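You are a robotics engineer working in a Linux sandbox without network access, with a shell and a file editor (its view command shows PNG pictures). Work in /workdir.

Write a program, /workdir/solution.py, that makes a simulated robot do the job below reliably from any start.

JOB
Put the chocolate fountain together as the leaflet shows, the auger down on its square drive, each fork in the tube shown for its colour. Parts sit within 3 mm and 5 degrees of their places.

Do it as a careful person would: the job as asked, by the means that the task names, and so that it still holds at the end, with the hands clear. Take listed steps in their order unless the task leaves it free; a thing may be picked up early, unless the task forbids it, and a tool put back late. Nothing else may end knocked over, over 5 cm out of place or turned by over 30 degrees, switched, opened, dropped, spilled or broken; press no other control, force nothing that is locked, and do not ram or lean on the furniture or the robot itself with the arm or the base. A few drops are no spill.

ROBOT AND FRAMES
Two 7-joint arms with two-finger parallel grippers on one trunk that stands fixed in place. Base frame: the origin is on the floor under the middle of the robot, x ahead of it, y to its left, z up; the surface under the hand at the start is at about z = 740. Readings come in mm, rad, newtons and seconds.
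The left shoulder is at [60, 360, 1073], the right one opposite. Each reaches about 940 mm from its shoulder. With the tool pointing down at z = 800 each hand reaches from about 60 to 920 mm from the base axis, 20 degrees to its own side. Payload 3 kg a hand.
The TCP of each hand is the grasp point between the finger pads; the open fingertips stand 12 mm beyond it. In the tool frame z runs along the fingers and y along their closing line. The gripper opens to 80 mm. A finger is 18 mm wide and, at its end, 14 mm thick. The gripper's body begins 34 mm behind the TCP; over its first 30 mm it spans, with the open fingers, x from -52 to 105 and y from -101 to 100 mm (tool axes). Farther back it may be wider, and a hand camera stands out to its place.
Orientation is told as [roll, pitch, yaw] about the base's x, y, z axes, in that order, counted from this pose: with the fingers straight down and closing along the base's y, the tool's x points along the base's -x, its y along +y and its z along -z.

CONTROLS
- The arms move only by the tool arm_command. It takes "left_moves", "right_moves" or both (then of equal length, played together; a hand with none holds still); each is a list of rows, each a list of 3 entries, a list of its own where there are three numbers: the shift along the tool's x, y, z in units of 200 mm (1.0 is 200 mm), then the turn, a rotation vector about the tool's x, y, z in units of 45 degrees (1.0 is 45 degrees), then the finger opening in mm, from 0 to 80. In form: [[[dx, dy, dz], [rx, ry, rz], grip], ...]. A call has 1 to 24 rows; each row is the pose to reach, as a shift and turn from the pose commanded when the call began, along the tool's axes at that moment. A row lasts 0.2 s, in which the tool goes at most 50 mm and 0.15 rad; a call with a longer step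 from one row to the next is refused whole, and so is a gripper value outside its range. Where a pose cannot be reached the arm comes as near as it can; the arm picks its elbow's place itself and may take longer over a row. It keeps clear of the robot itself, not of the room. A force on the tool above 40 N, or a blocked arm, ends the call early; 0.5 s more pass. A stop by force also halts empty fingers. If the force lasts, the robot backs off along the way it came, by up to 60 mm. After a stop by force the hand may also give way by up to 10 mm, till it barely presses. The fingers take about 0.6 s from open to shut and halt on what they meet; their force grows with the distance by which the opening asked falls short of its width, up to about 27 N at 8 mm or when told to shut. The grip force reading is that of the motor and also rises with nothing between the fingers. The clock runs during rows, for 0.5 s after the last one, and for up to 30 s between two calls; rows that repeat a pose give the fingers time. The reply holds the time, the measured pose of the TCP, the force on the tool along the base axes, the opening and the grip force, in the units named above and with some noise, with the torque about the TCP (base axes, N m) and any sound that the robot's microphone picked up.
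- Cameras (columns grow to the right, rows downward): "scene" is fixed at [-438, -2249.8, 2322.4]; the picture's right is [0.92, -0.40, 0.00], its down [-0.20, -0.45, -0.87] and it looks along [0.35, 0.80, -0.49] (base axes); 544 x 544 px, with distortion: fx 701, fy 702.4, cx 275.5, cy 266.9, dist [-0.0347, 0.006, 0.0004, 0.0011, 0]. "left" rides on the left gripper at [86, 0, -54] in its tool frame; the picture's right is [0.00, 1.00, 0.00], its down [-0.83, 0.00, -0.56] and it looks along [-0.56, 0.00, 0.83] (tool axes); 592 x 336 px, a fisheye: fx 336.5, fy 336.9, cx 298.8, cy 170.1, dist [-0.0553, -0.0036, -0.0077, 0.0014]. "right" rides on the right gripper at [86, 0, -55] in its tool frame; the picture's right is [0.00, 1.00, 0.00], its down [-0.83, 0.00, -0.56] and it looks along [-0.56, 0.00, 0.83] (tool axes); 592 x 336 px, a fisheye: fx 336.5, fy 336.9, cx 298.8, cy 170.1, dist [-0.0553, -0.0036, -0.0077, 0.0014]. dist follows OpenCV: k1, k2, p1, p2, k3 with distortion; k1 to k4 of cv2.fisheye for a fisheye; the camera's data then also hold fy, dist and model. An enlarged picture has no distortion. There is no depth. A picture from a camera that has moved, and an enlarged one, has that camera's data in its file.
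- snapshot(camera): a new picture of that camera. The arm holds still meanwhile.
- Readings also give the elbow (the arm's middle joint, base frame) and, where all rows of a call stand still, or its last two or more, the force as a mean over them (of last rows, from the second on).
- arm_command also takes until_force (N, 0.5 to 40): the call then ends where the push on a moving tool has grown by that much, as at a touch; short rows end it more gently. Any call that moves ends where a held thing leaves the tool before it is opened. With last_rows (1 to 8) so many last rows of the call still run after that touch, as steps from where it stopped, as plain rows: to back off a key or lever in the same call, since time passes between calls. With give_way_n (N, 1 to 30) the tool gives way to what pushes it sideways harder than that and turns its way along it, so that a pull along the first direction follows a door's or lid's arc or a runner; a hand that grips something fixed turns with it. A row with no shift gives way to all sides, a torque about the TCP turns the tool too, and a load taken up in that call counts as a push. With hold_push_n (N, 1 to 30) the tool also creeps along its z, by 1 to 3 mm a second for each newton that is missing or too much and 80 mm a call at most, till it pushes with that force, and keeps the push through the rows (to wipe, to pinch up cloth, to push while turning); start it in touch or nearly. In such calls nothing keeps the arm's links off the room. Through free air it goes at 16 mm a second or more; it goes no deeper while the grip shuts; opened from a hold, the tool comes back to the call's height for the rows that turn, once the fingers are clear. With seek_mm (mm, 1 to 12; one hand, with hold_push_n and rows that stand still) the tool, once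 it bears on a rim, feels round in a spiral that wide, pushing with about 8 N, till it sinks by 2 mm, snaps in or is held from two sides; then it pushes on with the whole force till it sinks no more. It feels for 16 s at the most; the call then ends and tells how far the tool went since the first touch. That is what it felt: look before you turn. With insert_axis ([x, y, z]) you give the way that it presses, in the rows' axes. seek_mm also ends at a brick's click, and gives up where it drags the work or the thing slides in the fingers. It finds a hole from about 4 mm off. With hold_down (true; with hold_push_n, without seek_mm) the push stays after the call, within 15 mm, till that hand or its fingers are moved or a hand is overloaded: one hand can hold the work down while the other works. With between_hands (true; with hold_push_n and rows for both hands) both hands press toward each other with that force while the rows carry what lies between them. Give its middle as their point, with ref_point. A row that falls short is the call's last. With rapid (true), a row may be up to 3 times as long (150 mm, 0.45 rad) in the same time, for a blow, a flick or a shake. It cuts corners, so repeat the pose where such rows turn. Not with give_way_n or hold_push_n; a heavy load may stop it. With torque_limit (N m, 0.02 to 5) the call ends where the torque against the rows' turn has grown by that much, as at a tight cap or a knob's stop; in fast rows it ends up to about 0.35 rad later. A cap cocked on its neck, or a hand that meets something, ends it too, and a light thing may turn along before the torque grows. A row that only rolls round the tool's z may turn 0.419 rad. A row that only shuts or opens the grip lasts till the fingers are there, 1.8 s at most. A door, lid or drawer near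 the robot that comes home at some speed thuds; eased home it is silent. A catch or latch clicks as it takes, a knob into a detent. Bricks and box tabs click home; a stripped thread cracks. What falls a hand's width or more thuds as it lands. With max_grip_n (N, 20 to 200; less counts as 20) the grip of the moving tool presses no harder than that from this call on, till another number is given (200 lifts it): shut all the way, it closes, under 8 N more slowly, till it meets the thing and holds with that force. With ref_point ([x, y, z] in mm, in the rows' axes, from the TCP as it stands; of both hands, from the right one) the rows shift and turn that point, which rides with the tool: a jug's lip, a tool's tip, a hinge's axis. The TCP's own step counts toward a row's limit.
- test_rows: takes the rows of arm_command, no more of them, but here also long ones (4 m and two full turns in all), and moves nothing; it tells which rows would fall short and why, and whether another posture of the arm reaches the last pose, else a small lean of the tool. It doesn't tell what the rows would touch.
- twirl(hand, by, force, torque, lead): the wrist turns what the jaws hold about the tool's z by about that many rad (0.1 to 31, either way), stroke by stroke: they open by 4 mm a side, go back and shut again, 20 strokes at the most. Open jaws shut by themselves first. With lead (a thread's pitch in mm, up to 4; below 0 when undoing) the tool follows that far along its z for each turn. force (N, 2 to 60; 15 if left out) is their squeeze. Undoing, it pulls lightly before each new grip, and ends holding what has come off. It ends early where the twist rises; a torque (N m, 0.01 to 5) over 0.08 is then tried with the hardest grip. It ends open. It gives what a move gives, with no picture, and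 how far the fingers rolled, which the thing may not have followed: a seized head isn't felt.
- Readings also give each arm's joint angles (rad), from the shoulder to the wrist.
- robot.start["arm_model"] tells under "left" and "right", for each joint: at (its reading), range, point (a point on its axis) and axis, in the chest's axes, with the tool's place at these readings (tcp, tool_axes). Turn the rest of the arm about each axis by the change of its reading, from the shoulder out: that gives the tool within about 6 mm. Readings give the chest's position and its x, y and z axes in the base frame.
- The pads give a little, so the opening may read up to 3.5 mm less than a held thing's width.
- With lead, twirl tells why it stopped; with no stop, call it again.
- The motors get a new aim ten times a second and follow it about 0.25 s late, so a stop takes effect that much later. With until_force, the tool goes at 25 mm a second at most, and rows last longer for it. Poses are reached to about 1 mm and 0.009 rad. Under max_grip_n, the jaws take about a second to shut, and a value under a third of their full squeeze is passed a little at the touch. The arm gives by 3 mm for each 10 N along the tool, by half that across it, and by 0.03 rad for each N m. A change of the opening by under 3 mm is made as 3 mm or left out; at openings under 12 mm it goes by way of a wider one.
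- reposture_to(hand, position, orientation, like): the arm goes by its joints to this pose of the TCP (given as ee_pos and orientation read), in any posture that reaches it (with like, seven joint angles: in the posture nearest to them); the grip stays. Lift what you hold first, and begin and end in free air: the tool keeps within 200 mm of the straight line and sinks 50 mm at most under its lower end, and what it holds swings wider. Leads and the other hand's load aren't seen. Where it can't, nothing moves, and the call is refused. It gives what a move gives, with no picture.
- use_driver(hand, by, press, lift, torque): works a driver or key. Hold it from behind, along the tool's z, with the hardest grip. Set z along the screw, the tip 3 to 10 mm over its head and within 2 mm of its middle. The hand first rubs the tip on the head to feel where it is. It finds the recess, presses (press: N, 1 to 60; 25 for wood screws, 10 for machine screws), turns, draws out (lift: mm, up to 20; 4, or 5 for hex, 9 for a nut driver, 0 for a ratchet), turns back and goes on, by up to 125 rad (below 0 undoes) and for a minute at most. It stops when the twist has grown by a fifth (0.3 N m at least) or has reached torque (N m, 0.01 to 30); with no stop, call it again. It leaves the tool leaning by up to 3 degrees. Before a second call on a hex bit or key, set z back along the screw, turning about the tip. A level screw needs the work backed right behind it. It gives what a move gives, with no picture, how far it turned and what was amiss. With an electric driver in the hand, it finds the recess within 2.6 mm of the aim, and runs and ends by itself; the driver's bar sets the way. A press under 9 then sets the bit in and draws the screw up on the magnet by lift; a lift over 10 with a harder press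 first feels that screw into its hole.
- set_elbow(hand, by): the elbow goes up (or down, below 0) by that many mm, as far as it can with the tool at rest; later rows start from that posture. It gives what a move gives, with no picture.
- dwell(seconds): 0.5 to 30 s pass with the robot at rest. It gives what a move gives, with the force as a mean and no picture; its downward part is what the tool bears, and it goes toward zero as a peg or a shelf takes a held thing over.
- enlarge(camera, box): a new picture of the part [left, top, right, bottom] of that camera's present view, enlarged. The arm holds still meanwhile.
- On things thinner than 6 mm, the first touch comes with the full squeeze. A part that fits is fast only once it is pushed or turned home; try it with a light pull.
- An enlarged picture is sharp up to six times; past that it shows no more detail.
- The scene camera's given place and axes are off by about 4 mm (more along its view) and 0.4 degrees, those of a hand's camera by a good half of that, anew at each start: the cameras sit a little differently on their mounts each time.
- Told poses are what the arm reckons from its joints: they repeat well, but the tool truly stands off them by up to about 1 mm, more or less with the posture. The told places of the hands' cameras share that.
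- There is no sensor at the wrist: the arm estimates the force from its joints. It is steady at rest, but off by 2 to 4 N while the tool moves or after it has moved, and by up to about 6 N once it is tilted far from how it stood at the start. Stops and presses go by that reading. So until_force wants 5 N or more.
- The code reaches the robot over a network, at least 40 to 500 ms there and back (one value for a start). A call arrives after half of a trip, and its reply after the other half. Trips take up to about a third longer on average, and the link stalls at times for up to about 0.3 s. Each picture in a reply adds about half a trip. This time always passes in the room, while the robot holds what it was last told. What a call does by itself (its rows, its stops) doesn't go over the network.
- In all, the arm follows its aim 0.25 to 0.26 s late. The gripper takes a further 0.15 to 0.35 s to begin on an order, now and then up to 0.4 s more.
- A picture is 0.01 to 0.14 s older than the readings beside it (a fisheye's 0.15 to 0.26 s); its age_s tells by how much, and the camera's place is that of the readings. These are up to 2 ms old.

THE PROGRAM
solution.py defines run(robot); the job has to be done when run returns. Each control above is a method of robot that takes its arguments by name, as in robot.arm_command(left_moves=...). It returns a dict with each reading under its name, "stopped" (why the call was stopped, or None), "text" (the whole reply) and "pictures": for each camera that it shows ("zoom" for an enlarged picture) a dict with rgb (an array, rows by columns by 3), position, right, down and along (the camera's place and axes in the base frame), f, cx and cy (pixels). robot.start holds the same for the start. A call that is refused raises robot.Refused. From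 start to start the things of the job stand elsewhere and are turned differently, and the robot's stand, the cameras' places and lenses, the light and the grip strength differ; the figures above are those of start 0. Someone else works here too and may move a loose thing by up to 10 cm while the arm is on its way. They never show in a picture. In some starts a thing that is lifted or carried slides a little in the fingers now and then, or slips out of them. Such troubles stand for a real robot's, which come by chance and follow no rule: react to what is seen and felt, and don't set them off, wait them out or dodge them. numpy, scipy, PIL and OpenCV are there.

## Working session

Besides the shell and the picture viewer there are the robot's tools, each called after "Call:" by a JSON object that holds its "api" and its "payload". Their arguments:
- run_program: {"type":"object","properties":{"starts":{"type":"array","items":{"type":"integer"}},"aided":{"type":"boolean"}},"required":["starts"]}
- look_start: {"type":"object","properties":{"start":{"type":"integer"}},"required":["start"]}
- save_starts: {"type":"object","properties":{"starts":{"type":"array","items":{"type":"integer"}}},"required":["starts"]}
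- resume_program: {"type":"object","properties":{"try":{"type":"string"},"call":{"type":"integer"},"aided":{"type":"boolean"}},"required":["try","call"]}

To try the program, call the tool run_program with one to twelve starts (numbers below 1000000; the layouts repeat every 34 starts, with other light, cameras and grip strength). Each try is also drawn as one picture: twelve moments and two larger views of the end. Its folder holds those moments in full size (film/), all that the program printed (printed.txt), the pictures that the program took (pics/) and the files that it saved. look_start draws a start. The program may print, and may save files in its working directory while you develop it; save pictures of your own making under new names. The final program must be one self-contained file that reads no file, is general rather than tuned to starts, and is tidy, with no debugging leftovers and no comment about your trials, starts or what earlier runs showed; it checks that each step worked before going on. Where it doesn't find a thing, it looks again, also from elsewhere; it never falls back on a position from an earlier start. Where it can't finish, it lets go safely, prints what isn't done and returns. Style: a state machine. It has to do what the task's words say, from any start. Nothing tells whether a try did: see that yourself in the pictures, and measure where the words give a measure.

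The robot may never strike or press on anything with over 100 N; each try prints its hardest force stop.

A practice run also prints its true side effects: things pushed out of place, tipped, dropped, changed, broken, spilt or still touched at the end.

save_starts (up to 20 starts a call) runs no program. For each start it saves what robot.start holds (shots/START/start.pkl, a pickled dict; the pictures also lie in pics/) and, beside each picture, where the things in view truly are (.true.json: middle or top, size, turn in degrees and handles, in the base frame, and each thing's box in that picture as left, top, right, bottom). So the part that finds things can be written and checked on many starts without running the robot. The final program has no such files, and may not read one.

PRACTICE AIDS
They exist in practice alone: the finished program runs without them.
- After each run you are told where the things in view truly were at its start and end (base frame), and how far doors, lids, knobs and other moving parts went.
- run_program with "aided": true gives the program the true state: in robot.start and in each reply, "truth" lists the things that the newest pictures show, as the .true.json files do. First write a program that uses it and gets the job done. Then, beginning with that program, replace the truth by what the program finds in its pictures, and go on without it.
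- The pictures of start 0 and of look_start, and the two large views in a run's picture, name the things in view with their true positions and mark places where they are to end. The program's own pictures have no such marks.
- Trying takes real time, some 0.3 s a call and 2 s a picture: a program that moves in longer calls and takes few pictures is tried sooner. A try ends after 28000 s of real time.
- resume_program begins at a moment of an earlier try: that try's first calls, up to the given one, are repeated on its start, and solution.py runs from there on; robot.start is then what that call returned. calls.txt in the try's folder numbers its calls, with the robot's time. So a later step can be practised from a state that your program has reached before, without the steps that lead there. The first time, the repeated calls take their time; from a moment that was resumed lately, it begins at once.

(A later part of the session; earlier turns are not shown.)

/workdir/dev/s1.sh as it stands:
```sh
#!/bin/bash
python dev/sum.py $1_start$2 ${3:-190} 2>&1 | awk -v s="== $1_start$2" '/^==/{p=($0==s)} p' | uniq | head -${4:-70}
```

```bash
cd /workdir/; for s in 12 15 17; do dev/s1.sh 030 $s 170 34 | grep -v "^ *File\|^ *[~^]*$"; done
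```

```text
== 030_start12
[160 t323] take seat large tier left 22 pick[468.5 517. 777. 37.5 0. ] drop[563.6 85.3 898. -30. 0. ]
   EMULATED SLIP large tier [470.7 519. 887.5] tilt 0
    locate#211 large tier lead[459.5 515.5 758. ] -> 0.66 [461.1 517.2 757.8] tilt 1 ERR[-1.9 0.2 -0.2] tilt0 cpu 5
[399 t794] take seat auger left 12 pick[798.5 373. 950.9 30. -42. ] drop[ 562.4 86.1 1041.9 -82.5 -42. ]
   fit#410 pot 0.11 d[12.1 12.8 0. ] up[0. 0.] ERR[ 9.6 11.8 0.5] tilt0 take
   EMULATED SLIP auger [ 541.4 295.9 1047.5] tilt 42
    locate#456 auger lead[609.9 395.6 754. ] -> 0.49 [580.4 365.1 754.5] tilt 91 ERR[-5.6 -3.9 1.5] tilt90 cpu 24
[463 t920] take aside auger left 5 pick[644.9 428.6 753.6 44.5 10.9] drop[478.4 335.2 754.4 30. 10. ]
   fit#469 auger 0.52 d[0.5 0.5 0.3] up44.7 ERR[-5. -3.5 1.3] tilt90 dyaw0.0 take
   fit#481 auger 0.53 d[-0.7 0.7 -0.2] up30.2 2nd 0.53 ERR[-5.8 -2.5 0.1] tilt89 dyaw-1.1 put_aside
[496 t1011] take seat auger left 5 pick[486.7 339.9 755.7 30. 48. ] drop[ 562.8 85.8 1041.9 -82.5 -42. ]
   fit#505 auger 0.54 d[ 0.4 -0.4 -0.8] up30.2 ERR[-5.7 -3. 1. ] tilt90 dyaw0.5 take
   fit#523 auger 0.47 d[0.1 0.2 1. ] up[0. 0.2] 2nd 0.47 ERR[-0.4 0.1 -5.2] tilt0 dyaw-77.4 seat
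   down#526 high 5.9 foot-off [ 0.6 -0.2] yaw -82 F[-0.4, 1.2, 2.2]
   fit#528 auger 0.51 d[ 0.4 -1.9 5.2] up[ 0.6 -2.9] 2nd 0.39 ERR[-1.2 3.3 -0.3] tilt0 dyaw-77.4 seat
   down#534 high 11.0 foot-off [-1.1 8.9] yaw -83 F[-2.3, -0.2, 2.6]
   down#540 high 11.1 foot-off [-0.4 9.1] yaw -88 F[0.0, 0.1, 3.5]
   down#544 high 3.5 foot-off [-1.7 8.1] yaw -78 F[0.2, -0.8, -2.8]
   fit#546 auger 0.35 d[0.4 0.7 1.1] up[-0.6 4.9] 2nd 0.31 ERR[ 1.2 -4. 0.4] tilt3 dyaw-81.6 turn_auger
turn_auger: the auger is not where it was
   fit#586 auger 0.43 d[ 0. 1.3 -5.5] up[-0.4 3.1] 2nd 0.42 ERR[-0.3 0.1 -5.4] tilt3 dyaw-77.0 seat
   down#589 high 5.8 foot-off [ 0.1 -0.1] yaw -82 F[0.4, 1.0, 3.4]
   fit#591 auger 0.52 d[ 0.1 -1.5 5.1] up[ 1. -4.1] 2nd 0.49 ERR[-2.5 5.9 -0.3] tilt0 dyaw-76.1 seat
   down#597 high 8.8 foot-off [-3.1 27. ] yaw -85 F[0.0, 0.9, 3.5]
   fit#599 auger 0.18 d[ 1. 0. -4.8] up[-1. 4.9] 2nd 0.15 ERR[ 1.5 4.9 -6.1] tilt8 dyaw-71.5 turn_auger
turn_auger: the auger is not where it was
   fit#636 auger 0.47 d[-0.5 -4.9 -0.5] up90.2 2nd 0.47 ERR[-1.5 -5. -0.6] tilt82 dyaw-11.1 put_aside
[658 t1327] take seat auger left 4 pick[379.4 290.3 755.7 90. 48. ] drop[ 562.8 85.8 1041.9 -82.5 -42. ]
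   fit#671 auger 0.51 d[ 0.6 -0.3 -0.5] up90.3 ERR[-0.5 -5.4 1.1] tilt90 dyaw0.5 take
   fit#696 auger 0.47 d[0.1 0.4 0. ] up[0.3 0.5] 2nd 0.47 ERR[-0.6 -0.1 -5. ] tilt1 dyaw-76.0 seat
   down#703 high 6.3 foot-off [-0.9 0.3] yaw -82 F[-0.8, 1.4, 3.0]
   fit#705 auger 0.49 d[ 0.3 -0.9 5.3] up[ 0.4 -1.9] 2nd 0.46 ERR[-1.8 3.6 0.1] tilt0 dyaw-75.8 seat
   fit#709 auger 0.49 d[-1.9 0.5 11.5] up[0. 0.] ERR[-2.2 0.4 -0. ] tilt1 dyaw-77.5 check_seated
== 030_start15
[199 t316] take seat riser right 15 pick[ 908. -272. 801.6 187.5 24. ] drop[520.7 23.3 958.6 37.5 24. ]
   EMULATED SLIP riser [520.6 24.4 981.9] tilt 0
    locate#256 riser lead[520.4 23.9 931.5] -> 0.26 [505.2 -19.3 841.8] tilt 14 ERR[-14.8 -43.3 -34.2] tilt0 cpu 5
    locate#272 riser lead[606. -5. 762.5] -> 0.11 [589.6 28.4 888.1] tilt 106 ERR[69.6 4.4 12.1] tilt0 cpu 5
    locate#285 riser lead[605.3 32.7 762.5] -> 0.13 [606.7 30.1 763.5] tilt 88 ERR[ 86.7 6.1 -112.5] tilt0 cpu 5
    locate#305 riser lead[481.3 103.6 762.5] -> 0.13 [528.6 68.5 846.9] tilt 82 ERR[ 8.6 44.5 -29.1] tilt0 cpu 6
    locate#314 riser lead[585.4 23.9 860. ] -> 0.39 [513.1 15.9 843.6] tilt 16 ERR[ -6.9 -8.1 -32.4] tilt0 cpu 6
    locate#325 riser lead[513.1 15.9 843.6] -> 0.27 [514.2 17. 841.3] tilt 15 ERR[ -5.8 -7. -34.7] tilt0 cpu 5
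    locate#338 riser lead[487.9 80.2 860. ] -> 0.75 [521.8 22.7 873.8] tilt 4 ERR[ 1.8 -1.3 -2.2] tilt0 cpu 5
    locate#355 riser lead[521.8 22.7 873.8] -> 0.73 [520.3 22.8 875.7] tilt 1 ERR[ 0.3 -1.2 -0.3] tilt0 cpu 5
[369 t646] take seat riser right 23 pick[520.1 23.2 900.2 38.8 0.3] drop[520.4 23.9 956. 37.5 0. ]
take: the fingers have not caught the riser
    locate#417 riser lead[520.5 23.8 931.5] -> 0.26 [505.9 -19.3 845.1] tilt 27 ERR[-14.1 -43.3 -30.9] tilt0 cpu 5
    locate#430 riser lead[606.7 -3.6 762.5] -> 0.14 [605.7 -0.2 760.7] tilt 88 ERR[ 85.7 -24.2 -115.3] tilt0 cpu 5
    locate#448 riser lead[606.4 36.3 762.5] -> 0.10 [604.5 43.7 761.9] tilt 90 ERR[ 84.5 19.7 -114.1] tilt0 cpu 5
    locate#468 riser lead[482. 104.2 762.5] -> 0.12 [477.2 102.3 764.2] tilt 90 ERR[ -42.8 78.3 -111.8] tilt0 cpu 5
    locate#477 riser lead[585.5 23.8 860. ] -> 0.24 [507.8 5.2 847.2] tilt 72 ERR[-12.2 -18.8 -28.8] tilt0 cpu 5
    locate#495 riser lead[488. 80.1 860. ] -> 0.78 [521.3 21.9 873.5] tilt 4 ERR[ 1.3 -2.1 -2.5] tilt0 cpu 5
    locate#512 riser lead[521.3 21.9 873.5] -> 0.72 [520. 22.3 875.5] tilt 2 ERR[ 0. -1.7 -0.5] tilt0 cpu 5
[525 t943] take seat riser right 23 pick[519.8 23.1 900. 15.4 0. ] drop[520.5 23.8 956. 37.5 0. ]
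take: the fingers have not caught the riser
    locate#574 riser lead[520.4 23.8 931.5] -> 0.28 [507.2 -21.3 841.3] tilt 17 ERR[-12.8 -45.3 -34.7] tilt0 cpu 5
    locate#587 riser lead[606.6 -4. 762.5] -> 0.13 [604.9 -1. 761.4] tilt 89 ERR[ 84.9 -25. -114.6] tilt0 cpu 6
    locate#607 riser lead[606.5 34.9 762.5] -> 0.22 [602.9 35.2 759.9] tilt 92 ERR[ 82.9 11.2 -116.1] tilt0 cpu 6
    locate#628 riser lead[482. 104.1 762.5] -> 0.10 [477.5 103.5 761.7] tilt 90 ERR[ -42.5 79.5 -114.3] tilt0 cpu 6
    locate#637 riser lead[585.4 23.8 860. ] -> 0.27 [642.4 29.8 781.1] tilt 83 ERR[122.4 5.8 -94.9] tilt0 cpu 6
    locate#653 riser lead[487.9 80.1 860. ] -> 0.77 [520.8 22.3 873.5] tilt 3 ERR[ 0.8 -1.7 -2.5] tilt0 cpu 6
    locate#670 riser lead[520.8 22.3 873.5] -> 0.72 [520.1 22.3 875.6] tilt 2 ERR[ 0.1 -1.7 -0.4] tilt0 cpu 6
[683 t1246] take seat riser right 23 pick[519.9 23.1 900.1 66.1 1.6] drop[520.4 23.8 956. 37.5 0. ]
take: the fingers have not caught the riser
    locate#729 riser lead[520.5 23.8 931.5] -> 0.23 [518.4 26.5 930.7] tilt 6 ERR[-1.6 2.5 54.7] tilt0 cpu 6
    locate#745 riser lead[606.2 -4.9 762.5] -> 0.08 [591.2 78.4 848.4] tilt 23 ERR[ 71.2 54.4 -27.6] tilt0 cpu 6
    locate#759 riser lead[607.4 37.8 762.5] -> 0.22 [603.6 39.5 759.7] tilt 90 ERR[ 83.6 15.5 -116.3] tilt0 cpu 6
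== 030_start17
[86 t136] take aside crown left 20 pick[ 800. 16. 772.4 -202.5 10. ] drop[400. 70. 772.4 -45. 10. ]
   EMULATED SLIP crown [460.5 149.1 833.2] tilt 0
    locate#149 crown lead[461. 149.2 765.4] -> 0.30 [500.4 81.3 778.1] tilt 109 ERR[ -20.6 -138.7 16.1] tilt5 cpu 5
    locate#166 crown lead[660.2 -69.3 765.4] -> 0.33 [ 592.2 -124.6 771.1] tilt 92 ERR[ 71.2 -344.6 9.1] tilt5 cpu 6
    locate#173 crown lead[ 643.7 -103.3 765.4] -> 0.50 [ 657.1 -195. 765.6] tilt 96 ERR[ 136.1 -415. 3.6] tilt5 cpu 5
    locate#182 crown lead[ 657.1 -195. 765.6] -> 0.30 [ 662.3 -196.5 770.8] tilt 82 ERR[ 141.3 -416.5 8.8] tilt5 cpu 6
    locate#197 crown lead[677.3 -32. 765.4] -> 0.16 [672.7 -33.9 766.9] tilt 79 ERR[ 151.7 -253.9 4.9] tilt5 cpu 4
    locate#207 crown lead[613.3 -2.1 860. ] -> 0.47 [640.7 25.8 777.2] tilt 80 ERR[ 119.7 -194.2 15.2] tilt5 cpu 5
    locate#224 crown lead[640.7 25.8 777.2] -> 0.41 [710.1 -40.8 775.2] tilt 91 ERR[ 189.1 -260.8 13.2] tilt5 cpu 6
    locate#236 crown lead[710.1 -40.8 775.2] -> 0.36 [669.1 -57.2 776.6] tilt 90 ERR[ 148.1 -277.2 14.6] tilt5 cpu 6
    locate#254 crown lead[515.8 54.2 860. ] -> 0.37 [559. 104.9 772.3] tilt 77 ERR[ 38. -115.1 10.3] tilt5 cpu 5
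    locate#271 crown lead[515.8 -58.4 860. ] -> 0.28 [ 569. -111.8 782.5] tilt 97 ERR[ 48. -331.8 20.5] tilt5 cpu 5
search: the crown is not in sight
    locate#318 crown lead[ 600.5 -486.5 756.5] -> 0.34 [ 603.8 -494.7 780.7] tilt 84 ERR[ 82.8 -714.7 18.7] tilt5 cpu 5
    locate#330 crown lead[631.7 -42.1 765.4] -> 0.38 [ 609.7 -116.4 775.9] tilt 51 ERR[ 88.7 -336.4 13.9] tilt5 cpu 5
    locate#355 crown lead[923.5 75.8 765.4] -> 0.41 [858.1 133.8 766.5] tilt 84 ERR[337.1 -86.2 4.5] tilt5 cpu 5
    locate#379 crown lead[461. 149.2 765.4] -> 0.38 [503.4 79.3 774. ] tilt 74 ERR[ -17.6 -140.7 12. ] tilt5 cpu 5
    locate#395 crown lead[670.8 -47.5 765.4] -> 0.23 [657.8 -93.6 786.5] tilt 80 ERR[ 136.8 -313.6 24.5] tilt5 cpu 5
    locate#409 crown lead[613.3 -2.1 860. ] -> 0.41 [639.9 26.4 771.9] tilt 79 ERR[ 118.9 -193.6 9.9] tilt5 cpu 6
    locate#424 crown lead[639.9 26.4 771.9] -> 0.43 [710.9 -41.3 772.4] tilt 89 ERR[ 189.9 -261.3 10.4] tilt5 cpu 5
    locate#434 crown lead[710.9 -41.3 772.4] -> 0.30 [657.5 -91.7 775.1] tilt 92 ERR[ 136.5 -311.7 13.1] tilt5 cpu 5
    locate#446 crown lead[515.8 54.2 860. ] -> 0.23 [580.6 75.5 795.7] tilt 86 ERR[ 59.6 -144.5 33.7] tilt5 cpu 5
    locate#462 crown lead[515.8 -58.4 860. ] -> 0.25 [ 591.9 -126.5 774.4] tilt 86 ERR[ 70.9 -346.5 12.4] tilt5 cpu 5
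search: the crown is not in sight
    locate#504 crown lead[ 602. -486.5 756.5] -> 0.50 [ 644.4 -489. 765.3] tilt 83 ERR[ 123.4 -709. 3.3] tilt5 cpu 5
[522 t1000] take seat basin left 23 pick[558.5 244. 770. -15. 0. ] drop[548.3 -2.1 855. -37.5 0. ]
take: the left hand has met something on its way to the basin
    locate#567 basin lead[558.5 244. 755. ] -> 0.59 [559.8 244.1 785.4] tilt 172 ERR[ 1.8 1.1 25.4] tilt0 cpu 5
    locate#582 basin lead[559.8 244.1 785.4] -> 0.60 [556.8 245. 755.3] tilt 0 ERR[-1.2 2. -4.7] tilt0 cpu 5
[596 t1137] take seat basin left 23 pick[556.8 245. 770. 7.5 0. ] drop[549.9 -3.6 855. -37.5 0. ]
   fit#615 basin 0.38 d[0.5 1. 1. ] up[-0.1 0.3] 2nd 0.38 ERR[1.4 0.6 1.6] tilt0 seat
seat: the basin is not where it was
   EMULATED SLIP basin [ 534.1 368.9 1082.6] tilt 24
```

```bash
cd /workdir/; for s in 29 33; do dev/s1.sh 030 $s 170 34; done
```

```text
== 030_start29
[141 t262] take seat large tier left 22 pick[506. 478. 777. 52.5 0. ] drop[493.9 22.5 898. -37.5 0. ]
   EMULATED SLIP large tier [497.4 152.4 943.2] tilt 1
    locate#190 large tier lead[498.5 232. 758. ] -> 0.68 [499.4 232.5 759.1] tilt 1 ERR[ 0.4 -0.5 1.1] tilt0 cpu 6
[281 t523] take seat medium tier left 19 pick[801.5 427. 776.4 45. 10. ] drop[492.2 22.8 955.4 -37.5 10. ]
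   EMULATED SLIP medium tier [801.4 427.9 786.9] tilt 1
    locate#339 medium tier lead[800. 428.5 757. ] -> 0.68 [800.5 428.9 758.3] tilt 0 ERR[ 0.5 -0.1 1.3] tilt0 cpu 5
[398 t742] take seat riser right 17 pick[ 873.5 -230. 800.9 15. -15. ] drop[ 493.9 22.5 1013.9 45. -15. ]
   EMULATED SLIP riser [ 492.3 22.7 1012.7] tilt 0
    locate#459 riser lead[492.2 22.8 987.5] -> 0.68 [493.6 23. 988.2] tilt 0 ERR[ 0.6 -1. 1.2] tilt0 cpu 5
[498 t928] take seat auger left 22 pick[ 728. 290.5 949.4 -157.5 10. ] drop[ 493.9 22.5 1040.4 -37.5 10. ]
   EMULATED SLIP auger [ 565.4 206.2 1071.8] tilt 1
    locate#547 auger lead[589.3 31.5 754. ] -> 0.13 [557.5 9.9 926.3] tilt 77 ERR[ -20.5 -225.1 83.3] tilt0 cpu 24
    locate#562 auger lead[580.6 231.4 754. ] -> 0.09 [555.8 128.7 830.9] tilt 35 ERR[ -22.2 -106.3 -12.1] tilt0 cpu 26
    locate#576 auger lead[598. 183.7 754. ] -> 0.52 [502.8 159.3 757.4] tilt 87 ERR[ 1.8 -0.7 0.4] tilt87 cpu 25
choose: there is no way to take the auger
    locate#618 auger lead[500.9 158.3 754. ] -> 0.56 [502.2 159.4 757.4] tilt 87 ERR[ 1.2 -0.6 0.4] tilt87 cpu 24
choose: there is no way to take the auger
    locate#660 auger lead[499.9 157.4 754. ] -> 0.56 [501.8 159.3 757.4] tilt 88 ERR[ 0.8 -0.7 0.4] tilt87 cpu 25
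choose: there is no way to take the auger
    locate#703 auger lead[500.1 157.6 754. ] -> 0.55 [502. 159.4 758. ] tilt 88 ERR[ 1. -0.6 1. ] tilt87 cpu 25
choose: there is no way to take the auger
    locate#745 auger lead[500.4 158. 754. ] -> 0.56 [502. 159.5 757.9] tilt 88 ERR[ 1. -0.5 0.9] tilt87 cpu 25
choose: there is no way to take the auger
    locate#787 auger lead[501.7 158.8 754. ] -> 0.56 [502.5 159.7 758.1] tilt 87 ERR[ 1.5 -0.3 1.1] tilt87 cpu 31
choose: there is no way to take the auger
    locate#829 auger lead[501.1 158.3 754. ] -> 0.55 [502.6 159.7 758.4] tilt 87 ERR[ 1.6 -0.3 1.4] tilt87 cpu 30
choose: there is no way to take the auger
[836 t1783] give_up
not done: auger, crown, red fork, yellow fork, green fork, blue fork
== 030_start33
[230 t402] take seat medium tier left 15 pick[ 852.5 520. 777.6 -150. 24. ] drop[486.7 27.8 956.6 -37.5 24. ]
   EMULATED SLIP medium tier [ 482.8 39.3 1020.4] tilt 0
    locate#288 medium tier lead[486.9 28.6 936. ] -> 0.33 [487.3 28.2 933.7] tilt 4 ERR[ 107.3 -169.8 176.7] tilt180 cpu 5
    locate#299 medium tier lead[384.5 205. 757. ] -> 0.77 [380. 197.3 757.2] tilt 180 ERR[ 0. -0.7 0.2] tilt180 cpu 5
[314 t566] take seat medium tier right 10 pick[380. 197.3 754.2 67. 0. ] drop[486.9 28.6 954. -37.5 0. ]
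take: the fingers have not caught the medium tier
    locate#372 medium tier lead[384.5 205. 757. ] -> 0.77 [380.8 197.9 756.8] tilt 180 ERR[-0.2 -0.1 -0.2] tilt180 cpu 5
[387 t708] take seat medium tier right 9 pick[380.8 197.9 753.8 -3.5 0.2] drop[487. 28.4 954. -37.5 0. ]
take: the fingers have not caught the medium tier
    locate#446 medium tier lead[384.5 203.5 757. ] -> 0.78 [381.1 196.5 757.6] tilt 180 cpu 5
[461 t852] take seat medium tier right 9 pick[381.1 196.5 754.6 -28. 0. ] drop[486.9 28.5 954. -37.5 0. ]
take: the fingers have not caught the medium tier
    locate#521 medium tier lead[386. 202. 757.] -> 0.77 [381.6 194.3 757. ] tilt 180 ERR[-0.4 -0.7 -0. ] tilt180 cpu 6
[536 t998] take seat medium tier right 9 pick[381.6 194.3 754. 158.3 -0.3] drop[487. 28.4 954. -37.5 0. ]
take: the fingers have not caught the medium tier
    locate#595 medium tier lead[386. 200.5 757. ] -> 0.77 [381.3 194.4 757.1] tilt 180 ERR[ 0.3 -0.6 0.1] tilt180 cpu 5
[610 t1150] take seat medium tier right 9 pick[381.3 194.4 754.1 89.2 -0.1] drop[487.1 28.3 954. -37.5 0. ]
take: the fingers have not caught the medium tier
    locate#666 medium tier lead[383. 202. 757.] -> 0.76 [379.4 195.1 756.8] tilt 180 ERR[ 0.4 -0.9 -0.2] tilt180 cpu 6
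[681 t1292] take seat medium tier right 9 pick[379.4 195.1 753.8 179.8 -0.3] drop[487. 28.4 954. -37.5 0. ]
take: the fingers have not caught the medium tier
    locate#743 medium tier lead[383. 202. 757.] -> 0.77 [379.5 195.4 757.1] tilt 180 ERR[ 0.5 -0.6 0.1] tilt180 cpu 5
[758 t1446] take seat medium tier right 7 pick[379.5 195.4 754.1 245.1 -0. ] drop[487. 28.6 954. -37.5 0. ]
take: the fingers have not caught the medium tier
[777 t1488] give_up
not done: medium tier, riser, small tier, auger, crown, red fork, yellow fork, green fork, blue fork
```

```bash
cd /workdir && wc -l src/*.py && ls dev runs | head -150
```

```text
   102 src/a_head.py
   271 src/b_geom.py
   325 src/c_view.py
   179 src/d_survey.py
   245 src/e_space.py
   280 src/f_plan.py
   155 src/g_rig.py
   541 src/h_job.py
  2098 total
dev:
b1.py
b2.py
b3.py
build.sh
common.py
e1.py
e10.py
e11.py
e12.py
e13.py
e14.py
e15.py
e16.py
e17.py
e18.py
e2.py
e3.py
e4.py
e5.py
e6.py
e7.py
e8.py
e9.py
ed.py
final_v1.py
kin.py
lay.py
lib0.py
lib1.py
m2.py
m3.py
meas.py
mont.py
mos.py
off.py
off2.py
ov.py
p1.py
p2.py
p3.py
p4.py
p5.py
p6.py
s1.sh
show.py
src_0945
sum.py
t1.py
t10.py
t11.py
t12.py
t13.py
t14.py
t15.py
t16.py
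t17.py
t2.py
t3.py
t4.py
t5.py
t6.py
t7.py
t8.py
t9.py
v1.py
v10.py
v2.py
v3.py
v4.py
v5.py
v6.py
v7.py
v8.py
v9.py
w1.py
w2.py
w3.py
w4.py
w5.py
w6.py
w7.py
w8.py
w9.py
wrap.py
x1.py
x2.py
x3.py
x4.py
x5.py
x6.py

runs:
002_start1
004_start0
005_start0
006_start11
007_start11
008_start27
008_start7
009_start15
009_start19
009_start2
009_start22
009_start25
009_start30
009_start7
009_start8
010_start0
011_start0
012_start0
013_start0
014_start0
015_start0
016_start0
017_start0
018_start0
018_start10
018_start18
018_start29
019_start0
020_start0
021_start0
021_start10
022_start10
022_start18
022_start2
022_start29
023_start10
024_start14
024_start29
024_start7
024_start8
025_start14
025_start16
025_start2
025_start23
025_start24
025_start26
025_start29
025_start8
026_start1
026_start16
026_start18
026_start2
026_start23
026_start24
026_start25
026_start26
026_start27
```

```bash
cd /workdir && cat src/a_head.py src/b_geom.py
```

```text
"""Assembles the chocolate fountain of the leaflet with two arms.

Lengths are in mm and angles in degrees. A pose is [x, y, z, yaw, pitch] of the TCP: the fingers
always close along a level line, yaw is the heading from the hand's camera to the TCP (it is not
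wrapped, so it also tells how far the wrist is wound), and a positive pitch raises the camera.
"""
import contextlib
import functools
import itertools
from collections import Counter, namedtuple

import cv2
import numpy as np
from scipy.ndimage import minimum_filter1d
from scipy.optimize import least_squares
from scipy.sparse.csgraph import dijkstra
from scipy.spatial.transform import Rotation

HANDS = ("left", "right")
OTHER = {"left": "right", "right": "left"}
SIDE = {"left": 1.0, "right": -1.0}
AXES = np.eye(3)
UP = AXES[2]
TABLE = 740.0

# A hand's camera in the tool's axes: its place, and a line of sight that passes clear of the fingers.
CAMERA, SIGHT = np.array([86.0, 0.0, -54.0]), np.array([-0.5, 0.0, 0.866])


class Trouble(Exception):
    """A step has not worked out."""


class NoWay(Trouble):
    """A step cannot be planned."""


# ------------------------------------------------------------------------------------- the kit

# Heights count from a thing's foot. width: what the fingers close on, with their tips depth below its top.
# body: (radius, from, to, and maybe x, y) of the cylinders that enclose it. section: (radius, height) along
# its surface, up the outside. marks: the rings that show from afar. holds: (depth, width) of other places to grip;
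# a width below 0 is the opening at which the fingers brace it from within.
Kind = namedtuple("Kind", "height width depth body section marks holds", defaults=[()] * 4)

TUBE_PLACES = [(126.0, y) for y in (57.0, 19.0, -19.0, -57.0)]
TUBE_TOP = 94.0


def tier(height, skirt):
    shares = np.linspace(1, 0, 6)
    dome = np.stack([22.55 + (skirt - 22.55) * shares, (height - 12) * (1 - shares ** 1.7)], -1)
    inside = (dome * [0.85, 0.9])[:0:-1]
    return Kind(height, 45.0, 11.0, ((skirt, 0, 12), (0.8 * skirt, 12, 22), (23, 22, height)),
                ((19.15, height - 1), *inside, *dome, (22.55, height), (19.15, height), (19.15, height - 1)),
                ((19.2, height), (skirt, 0)), ((14, -6.0),))


KINDS = {
    "base": Kind(100.0, 0.0, 0.0, ((76, 0, 40), (72, 40, 85), (15, 85, 115), (14, 14, 65, 0, -76),
                                   *((8, 0, TUBE_TOP, *place) for place in TUBE_PLACES),
                                   *((36, 0, 14, x, y) for x in (-55, 60, 117) for y in (-55, 55))),
                 ((0, 85), (14.4, 85), (14.4, 97), (12.4, 100), (0, 100)), ((15, 97), (64, 85))),
    "basin": Kind(30.0, 36.4, 12.0, ((75, 0, 15), (95, 15, 40)),
                  ((15.2, 0), (62, 0), (74, 6), (86, 20), (94.4, 40), (92.2, 40), (83, 22), (72, 9), (60, 3), (22.5, 3),
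                   (22.5, 16), (18.7, 16), (18.5, 26), (17.4, 30), (15.2, 30), (15.2, 1)), ((93.2, 40), (93.2, 40), (15, 30))),
    "riser": Kind(69.0, 36.4, 22.0, ((23, 0, 40), (19, 40, 69)),
                  ((19.2, 14), (19.2, 0), (22.5, 0), (22.5, 40), (18.5, 40), (18.5, 66), (17.5, 69), (15.3, 69), (15.3, 14)),
                  ((15, 69), (15, 69), (22.5, 40)), ((55, 45), (42, 45), (14, 36.4))),
    "large": tier(36.0, 66.0),
    "medium": tier(34.0, 53.0),
    "small": tier(33.0, 40.0),
    "crown": Kind(33.0, 57.0, 14.0, ((23, 0, 20), (29, 20, 33)),
                  ((19.2, 14), (19.2, 0), (22.5, 0), (22.5, 18), (29.05, 33), (27.35, 33), (21, 20), (19.2, 14)),
                  ((28.3, 33),), ((33, 45),)),
    "auger": Kind(205.0, 14.0, 17.0, ((14, 0, 170), (7, 170, 205)),
                  ((0, 0), (7.4, 0), (7.4, 21), (5.5, 25), (5.5, 179), (7, 180.5), (7, 202), (6.4, 204.4), (0, 204.4)),
                  holds=((12, 14),)),
    "fork": Kind(144.0, 13.0, 17.0, ((3.5, 0, 74), (6.5, 74, 144)), ((1.8, 23), (1.8, 61)),
                 holds=((50, 13), (58, 13), (30, 13), (9, 13), (131, 7))),
    "pot": Kind(75.0, 0.0, 0.0, ((26, 0, 15), (19, 15, 75)), ((26, 0), (26, 3), (18.6, 30), (18.6, 75), (16, 75), (16, 8)), ((17, 75), (26, 2))),
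    "tube": Kind(0.0, 0.0, 0.0, (), ((8, -3), (8, 0), (5.5, 0), (5.5, -3))),
}
TIERS = ("large", "medium", "small")
HOLLOW, SLIM = ("basin", "riser", "crown", *TIERS), ("auger", "fork")
LYING_TILTS = {"riser": 90.0, "crown": 79.0, "small": 118.0, "auger": 90.0, "fork": 90.0}
HANDLE_LENGTH = 70.0
FORK_BEDS = (20.0, 6.5)
POT_FLOOR = 8.0
FLIGHT_RADIUS, FLIGHT_THICKNESS, FLIGHT_PITCH, FLIGHT_TOP, FLIGHT_TURNS = 13.8, 1.6, 25.83, -36.4, 6

# The leaflet's steps: each part, and how high over the table its top stands once it is seated.
STEPS = (("basin", 115.0), ("riser", 170.0), ("large", 157.0), ("riser", 226.0), ("medium", 213.0),
         ("riser", 282.0), ("small", 269.0), ("auger", 304.0), ("crown", 302.0))

# The leaflet leans on its stand. Its plan shows the forks in a column, the one at the base's +y on top.
LEAFLET_WIDTH, LEAFLET_LENGTH, LEAFLET_DEPTH, LEAFLET_LEAN = 420.0, 297.0, 193.0, 27.0
MARKS_ASIDE, MARKS_UP = 155.0, np.array([68.7, 54.4, 40.1, 25.9])

# The hues of the handles, and of what else lies about.
COLOURS = {"red": (1.95, -1.36), "yellow": (2.15, 1.36), "green": (0.1, 1.76), "blue": (-1.1, 0.0)}
NEUTRALS = {"wood": (0.8, 0.2), "dark wood": (1.4, 0.16), "steel": (0.15, 0.1)}


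# ------------------------------------------------------------------------------------ geometry

def norm(v):
    return np.linalg.norm(v, axis=-1)


def unit(v):
    return v / np.maximum(norm(v), 1e-9)[..., None]


def dot(a, b):
    return (a * b).sum(-1)


def wrap(angle, period=360.0):
    return (angle + period / 2) % period - period / 2


def heading(yaw):
    a = np.radians(yaw)
    return np.stack([np.cos(a), np.sin(a), 0 * a], -1)


def bearing(v):
    return np.degrees(np.arctan2(v[..., 1], v[..., 0]))


def tilted(tilt, yaw):
    """The direction that leans from the vertical toward a heading."""
    tilt = np.radians(tilt)[..., None]
    return np.sin(tilt) * heading(yaw) + np.cos(tilt) * UP


def turned(yaw):
    return Rotation.from_euler("z", yaw, degrees=True).as_matrix()


def frame_about(up, ahead):
    """Axes as columns, with z along up and x as near to ahead as can be."""
    side = unit(np.cross(up, ahead))
    return np.stack([np.cross(side, up), side, up], -1)


def leaning(up):
    """Axes as columns, with z along up and y level."""
    return frame_about(up, UP + 1e-4 * AXES[0])


def pose_of(tcp, yaw, pitch):
    """A pose, or an array of them."""
    return np.stack(np.broadcast_arrays(*np.moveaxis(np.asarray(tcp, float), -1, 0), yaw, pitch), -1)


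def tool_axes(pose):
    """The tool's x, y and z as columns."""
    ahead, pitch = heading(pose[..., 3]), np.radians(pose[..., 4])[..., None]
    return np.stack([UP * np.sin(pitch) - ahead * np.cos(pitch), heading(pose[..., 3] + 90),
                     -UP * np.cos(pitch) - ahead * np.sin(pitch)], -1)


def shifted(pose, shift):
    return pose_of(pose[..., :3] + shift, pose[..., 3], pose[..., 4])


def backed(pose, by=55.0):
    """The pose from which a hand looks at what it is about to grip, and to which it draws back."""
    return shifted(pose, -by * tool_axes(pose)[..., 2])


def sampled(image, pixels):
    """A picture's values at places given as column and row."""
    count = pixels.size // 2
    grid = np.zeros((count // 2048 + 1, 2048, 2), np.float32)
    grid.reshape(-1, 2)[:count] = pixels.reshape(-1, 2)
    values = cv2.remap(image, grid, None, cv2.INTER_LINEAR, borderMode=cv2.BORDER_REPLICATE)
    return values.reshape(grid.size // 2, -1)[:count].reshape(pixels.shape[:-1] + image.shape[2:])


def shoulder(hand):
    return np.array([60.0, 360.0 * SIDE[hand], 1073.0])


# -------------------------------------------------------------------------------------- things

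# A wire is a pair of arrays: points on a thing's edges, and the directions along them. What shows
# depends on the eye, which is given in the thing's own axes.
GRAZING = -0.6


def circle(radius, height, count):
    angles = np.arange(count) * 360.0 / count
    return radius * heading(angles) + height * UP, heading(angles + 90)


def segment(a, b, count):
    return np.linspace(a, b, count), np.tile(unit(b - a), (count, 1))


def joined(wires):
    return tuple(np.concatenate(part) for part in zip(*wires))


@functools.cache
def section_field(kind):
    """How far places lie outside a kind's section, two to the mm from 100 under its foot."""
    corners = (np.array(KINDS[kind].section) + [0, 100]) * 2
    solid = cv2.fillPoly(np.zeros((800, 400), np.uint8), [corners.round().astype(np.int32)], 1)
    return (cv2.distanceTransform(1 - solid, cv2.DIST_L2, 5) - cv2.distanceTransform(solid, cv2.DIST_L2, 5) + solid) / 2


def section_distance(kind, points):
    return sampled(section_field(kind), 2 * np.stack([np.hypot(points[..., 0], points[..., 1]), points[..., 2] + 100], -1))


def rays(points, eye):
    return points[:, None] + np.arange(2, 140, 1.2)[:, None] * unit(eye - points)[:, None]


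def turned_wire(kind, eye):
    """The creases and the outline of a kind's section, as far as it doesn't hide them itself."""
    section, height = np.array(KINDS[kind].section, float), KINDS[kind].height
    steps, eye = np.diff(section, axis=0), eye + height * UP
    sharp = dot(unit(steps[1:]), unit(steps[:-1])) < 0.85
    wires = [circle(radius, z, int(np.clip(3 * radius, 24, 48))) for radius, z in section[1:-1][sharp]]
    for start, step in zip(section, steps):
        count = 1 + int(norm(step) / 3.5)
        r, z = (start + (np.arange(count)[:, None] + 0.5) / count * step).T
        grazing = (r + step[0] / (step[1] or 1e-9) * (eye[2] - z)) / (norm(eye[:2]) + 1e-9)
        r, z, aside = r[np.abs(grazing) < 1], z[np.abs(grazing) < 1], np.degrees(np.arccos(grazing[np.abs(grazing) < 1]))
        for out in (heading(bearing(eye) - aside), heading(bearing(eye) + aside)):
            points = r[:, None] * out + z[:, None] * UP
            wires.append((points, unit(np.cross(step[1] * out - step[0] * UP, eye - points))))
    points, along = joined(wires)
    shown = section_distance(kind, rays(points, eye)).min(1) > GRAZING
    return points[shown] - height * UP, along[shown]


def rod(a, b, radius, eye, count=8):
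    along = unit(b - a)
    toward = eye - a - along * dot(eye - a, along)
    near = min(radius / norm(toward), 0.9)
    sides = [radius * (near * unit(toward) + way * np.sqrt(1 - near ** 2) * np.cross(along, unit(toward))) for way in (-1, 1)]
    return joined(segment(a + side, b + side, count) for side in sides)


def tube_wires():
    rims = [circle(radius, TUBE_TOP - KINDS["base"].height, 24) for radius, _ in KINDS["tube"].section[1:-1]]
    return [(points + np.r_[place, 0], along) for place in TUBE_PLACES for points, along in rims]


def auger_wire(eye):
    """The auger's core and the rim of its flight, a right-handed screw that ends on top along x, as far as they show."""
    angles = -np.arange(0, 360 * FLIGHT_TURNS, 9.0)
    rim = FLIGHT_RADIUS * heading(angles) + UP * (FLIGHT_TOP + FLIGHT_PITCH * angles / 360)[:, None]
    along = unit(2 * np.pi * FLIGHT_RADIUS * heading(angles + 90) + FLIGHT_PITCH * UP)
    points, along = joined([turned_wire("auger", eye), (rim, along), (rim - FLIGHT_THICKNESS * UP, along)])
    sight = np.concatenate([points[:, None], rays(points, eye)], 1)
    turns = (sight[..., 2] + FLIGHT_THICKNESS / 2 - FLIGHT_TOP) / FLIGHT_PITCH
    within = (norm(sight[..., :2]) < FLIGHT_RADIUS - 0.3) & (turns < 0.05) & (turns > -FLIGHT_TURNS - 0.05)
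    crossed = np.diff(np.floor(turns - np.unwrap(bearing(sight), period=360) / 360)) != 0
    shown = ~(crossed & within[:, 1:]).any(1) & (section_distance("auger", sight + KINDS["auger"].height * UP).min(1) > GRAZING)
    return points[shown], along[shown]


def tine_wires(eye):
    return [rod(np.array([0, 2.9 * way, -128.0]), np.array([0, 2.7 * way, -141.0]), 0.65, eye, 3) for way in (-1, 1)]


def handle_wires(eye):
    """The outline of a fork's handle, a rounded square bar."""
    rounding, middle = 3.5, -HANDLE_LENGTH / 2 * UP
    half = np.array([KINDS["fork"].width, KINDS["fork"].width, HANDLE_LENGTH]) / 2
    corners = (half - rounding) * np.array(list(itertools.product((-1, 1), repeat=3))) + middle
    seen = (corners - eye) @ frame_about(unit(middle - eye), np.array([0.3, 1.0, 0.2]))
    outline = corners[cv2.convexHull((seen[:, :2] / seen[:, 2:]).astype(np.float32), returnPoints=False)[:, 0]]
    wires = []
    for a, b in zip(outline, np.roll(outline, 1, 0)):
        out = unit(np.cross(b - a, a - eye))
        out *= rounding * np.sign(dot(out, a - middle))
        wires.append(segment(a + out, b + out, 20 if norm(b - a) > 20 else 8))
    return wires


def name_of(kind, colour=None):
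    return f"{colour} fork" if colour else f"{kind} tier" if kind in TIERS else kind


class Thing:
    """Something of the kit, placed by the middle of its top and by its axes, with z from foot to top."""

    def __init__(self, kind, top, axes=AXES, colour=None):
        self.kind, self.top, self.axes, self.colour = kind, np.asarray(top, float), axes, colour
        self.shape, self.up = KINDS[kind], axes[:, 2]
        self.foot = self.top - self.shape.height * self.up
        self.middle, self.tilt = (self.top + self.foot) / 2, np.degrees(np.arccos(np.clip(self.up[2], -1, 1)))
        self.lying = abs(self.up[2]) < 0.7
        self.inspected = False
        self.name = name_of(kind, colour)

    def at(self, top, axes=None):
        return Thing(self.kind, top, self.axes if axes is None else axes, self.colour)

    def laid(self, middle, up, spin=0.0):
        """The thing with its middle at a place and its top toward up."""
        return self.at(middle + self.shape.height / 2 * up, leaning(up) @ turned(spin))

    def stood(self, place, up):
        """The thing on the table at a place, with its top toward up."""
        return self.laid(np.r_[place[:2], TABLE + self.drop(up)], up)

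    def resting_tilts(self):
        return [0.0, 180.0] * (self.kind in HOLLOW) + ([LYING_TILTS[self.kind]] if self.kind in LYING_TILTS else [])

    def resting_tilt(self):
        return min(self.resting_tilts(), key=lambda tilt: abs(tilt - self.tilt))

    def rests_on_table(self):
        return abs(self.tilt - self.resting_tilt()) < 6 and abs(self.middle[2] - self.drop(self.up) - TABLE) < 4.5

    def stands_on_table(self):
        return self.tilt < 0.3 and abs(self.foot[2] - TABLE) < 1

    def into(self, origin, axes):
        return self.at((self.top - origin) @ axes, axes.T @ self.axes)

    def out_of(self, origin, axes):
        return self.at(origin + axes @ self.top, axes @ self.axes)

    def wire(self, camera, among=()):
        """The edges that show from a place, in the base frame, without those that other things hide."""
        eye = (camera - self.top) @ self.axes
        wires = [auger_wire(eye) if self.kind == "auger" else turned_wire(self.kind, eye)]
        if self.kind == "base":
            wires += tube_wires()
        elif self.kind == "fork":
            wires += handle_wires(eye) + tine_wires(eye)
        points, along = (part @ self.axes.T for part in joined(wires))
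        sight, shown = rays(self.top + points, camera), np.ones(len(points), bool)
        for other in among:
            if norm(other.top - self.top) > 0.01:
                shown &= other.distance(sight).min(1) > GRAZING
        shown |= shown.sum() < 12
        return self.top + points[shown], along[shown]

    def distance(self, points):
        points = ((points - self.foot) @ self.axes).astype(np.float32)
        if self.kind in HOLLOW:
            return section_distance(self.kind, points)
        (x, y, z), least = np.moveaxis(points, -1, 0), np.inf
        for radius, low, high, *aside in self.shape.body:
            a, b = (np.hypot(x - aside[0], y - aside[1]) if aside else np.hypot(x, y)) - radius, np.maximum(low - z, z - high)
            least = np.minimum(least, np.hypot(np.maximum(a, 0), np.maximum(b, 0)) + np.minimum(np.maximum(a, b), 0))
        return least

    def drop(self, up):
        """How far it reaches under its middle when its top is toward up."""
        outline = self.shape.section if self.kind in HOLLOW else [(r, z) for r, *ends in self.shape.body for z in ends]
        radius, height = np.array(outline, float).T
        return (radius * norm(up[..., :2])[..., None] + (self.shape.height / 2 - height) * up[..., 2:]).max(-1)

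    def balls(self):
        """Balls (x, y, z, radius) along the edges of its body."""
        balls = []
        for radius, low, high, *aside in self.shape.body:
            size = min(radius if radius < 15 else 7.0, (high - low) / 2)
            for z in np.linspace(low + size, high - size, 1 + int((high - low) / 18)):
                ring = circle(radius - size, z, 1 + int((radius - size) / 4))[0] + np.r_[aside or (0, 0), 0]
                balls += [np.r_[self.foot + self.axes @ point, size] for point in ring]
        return np.array(balls)
```

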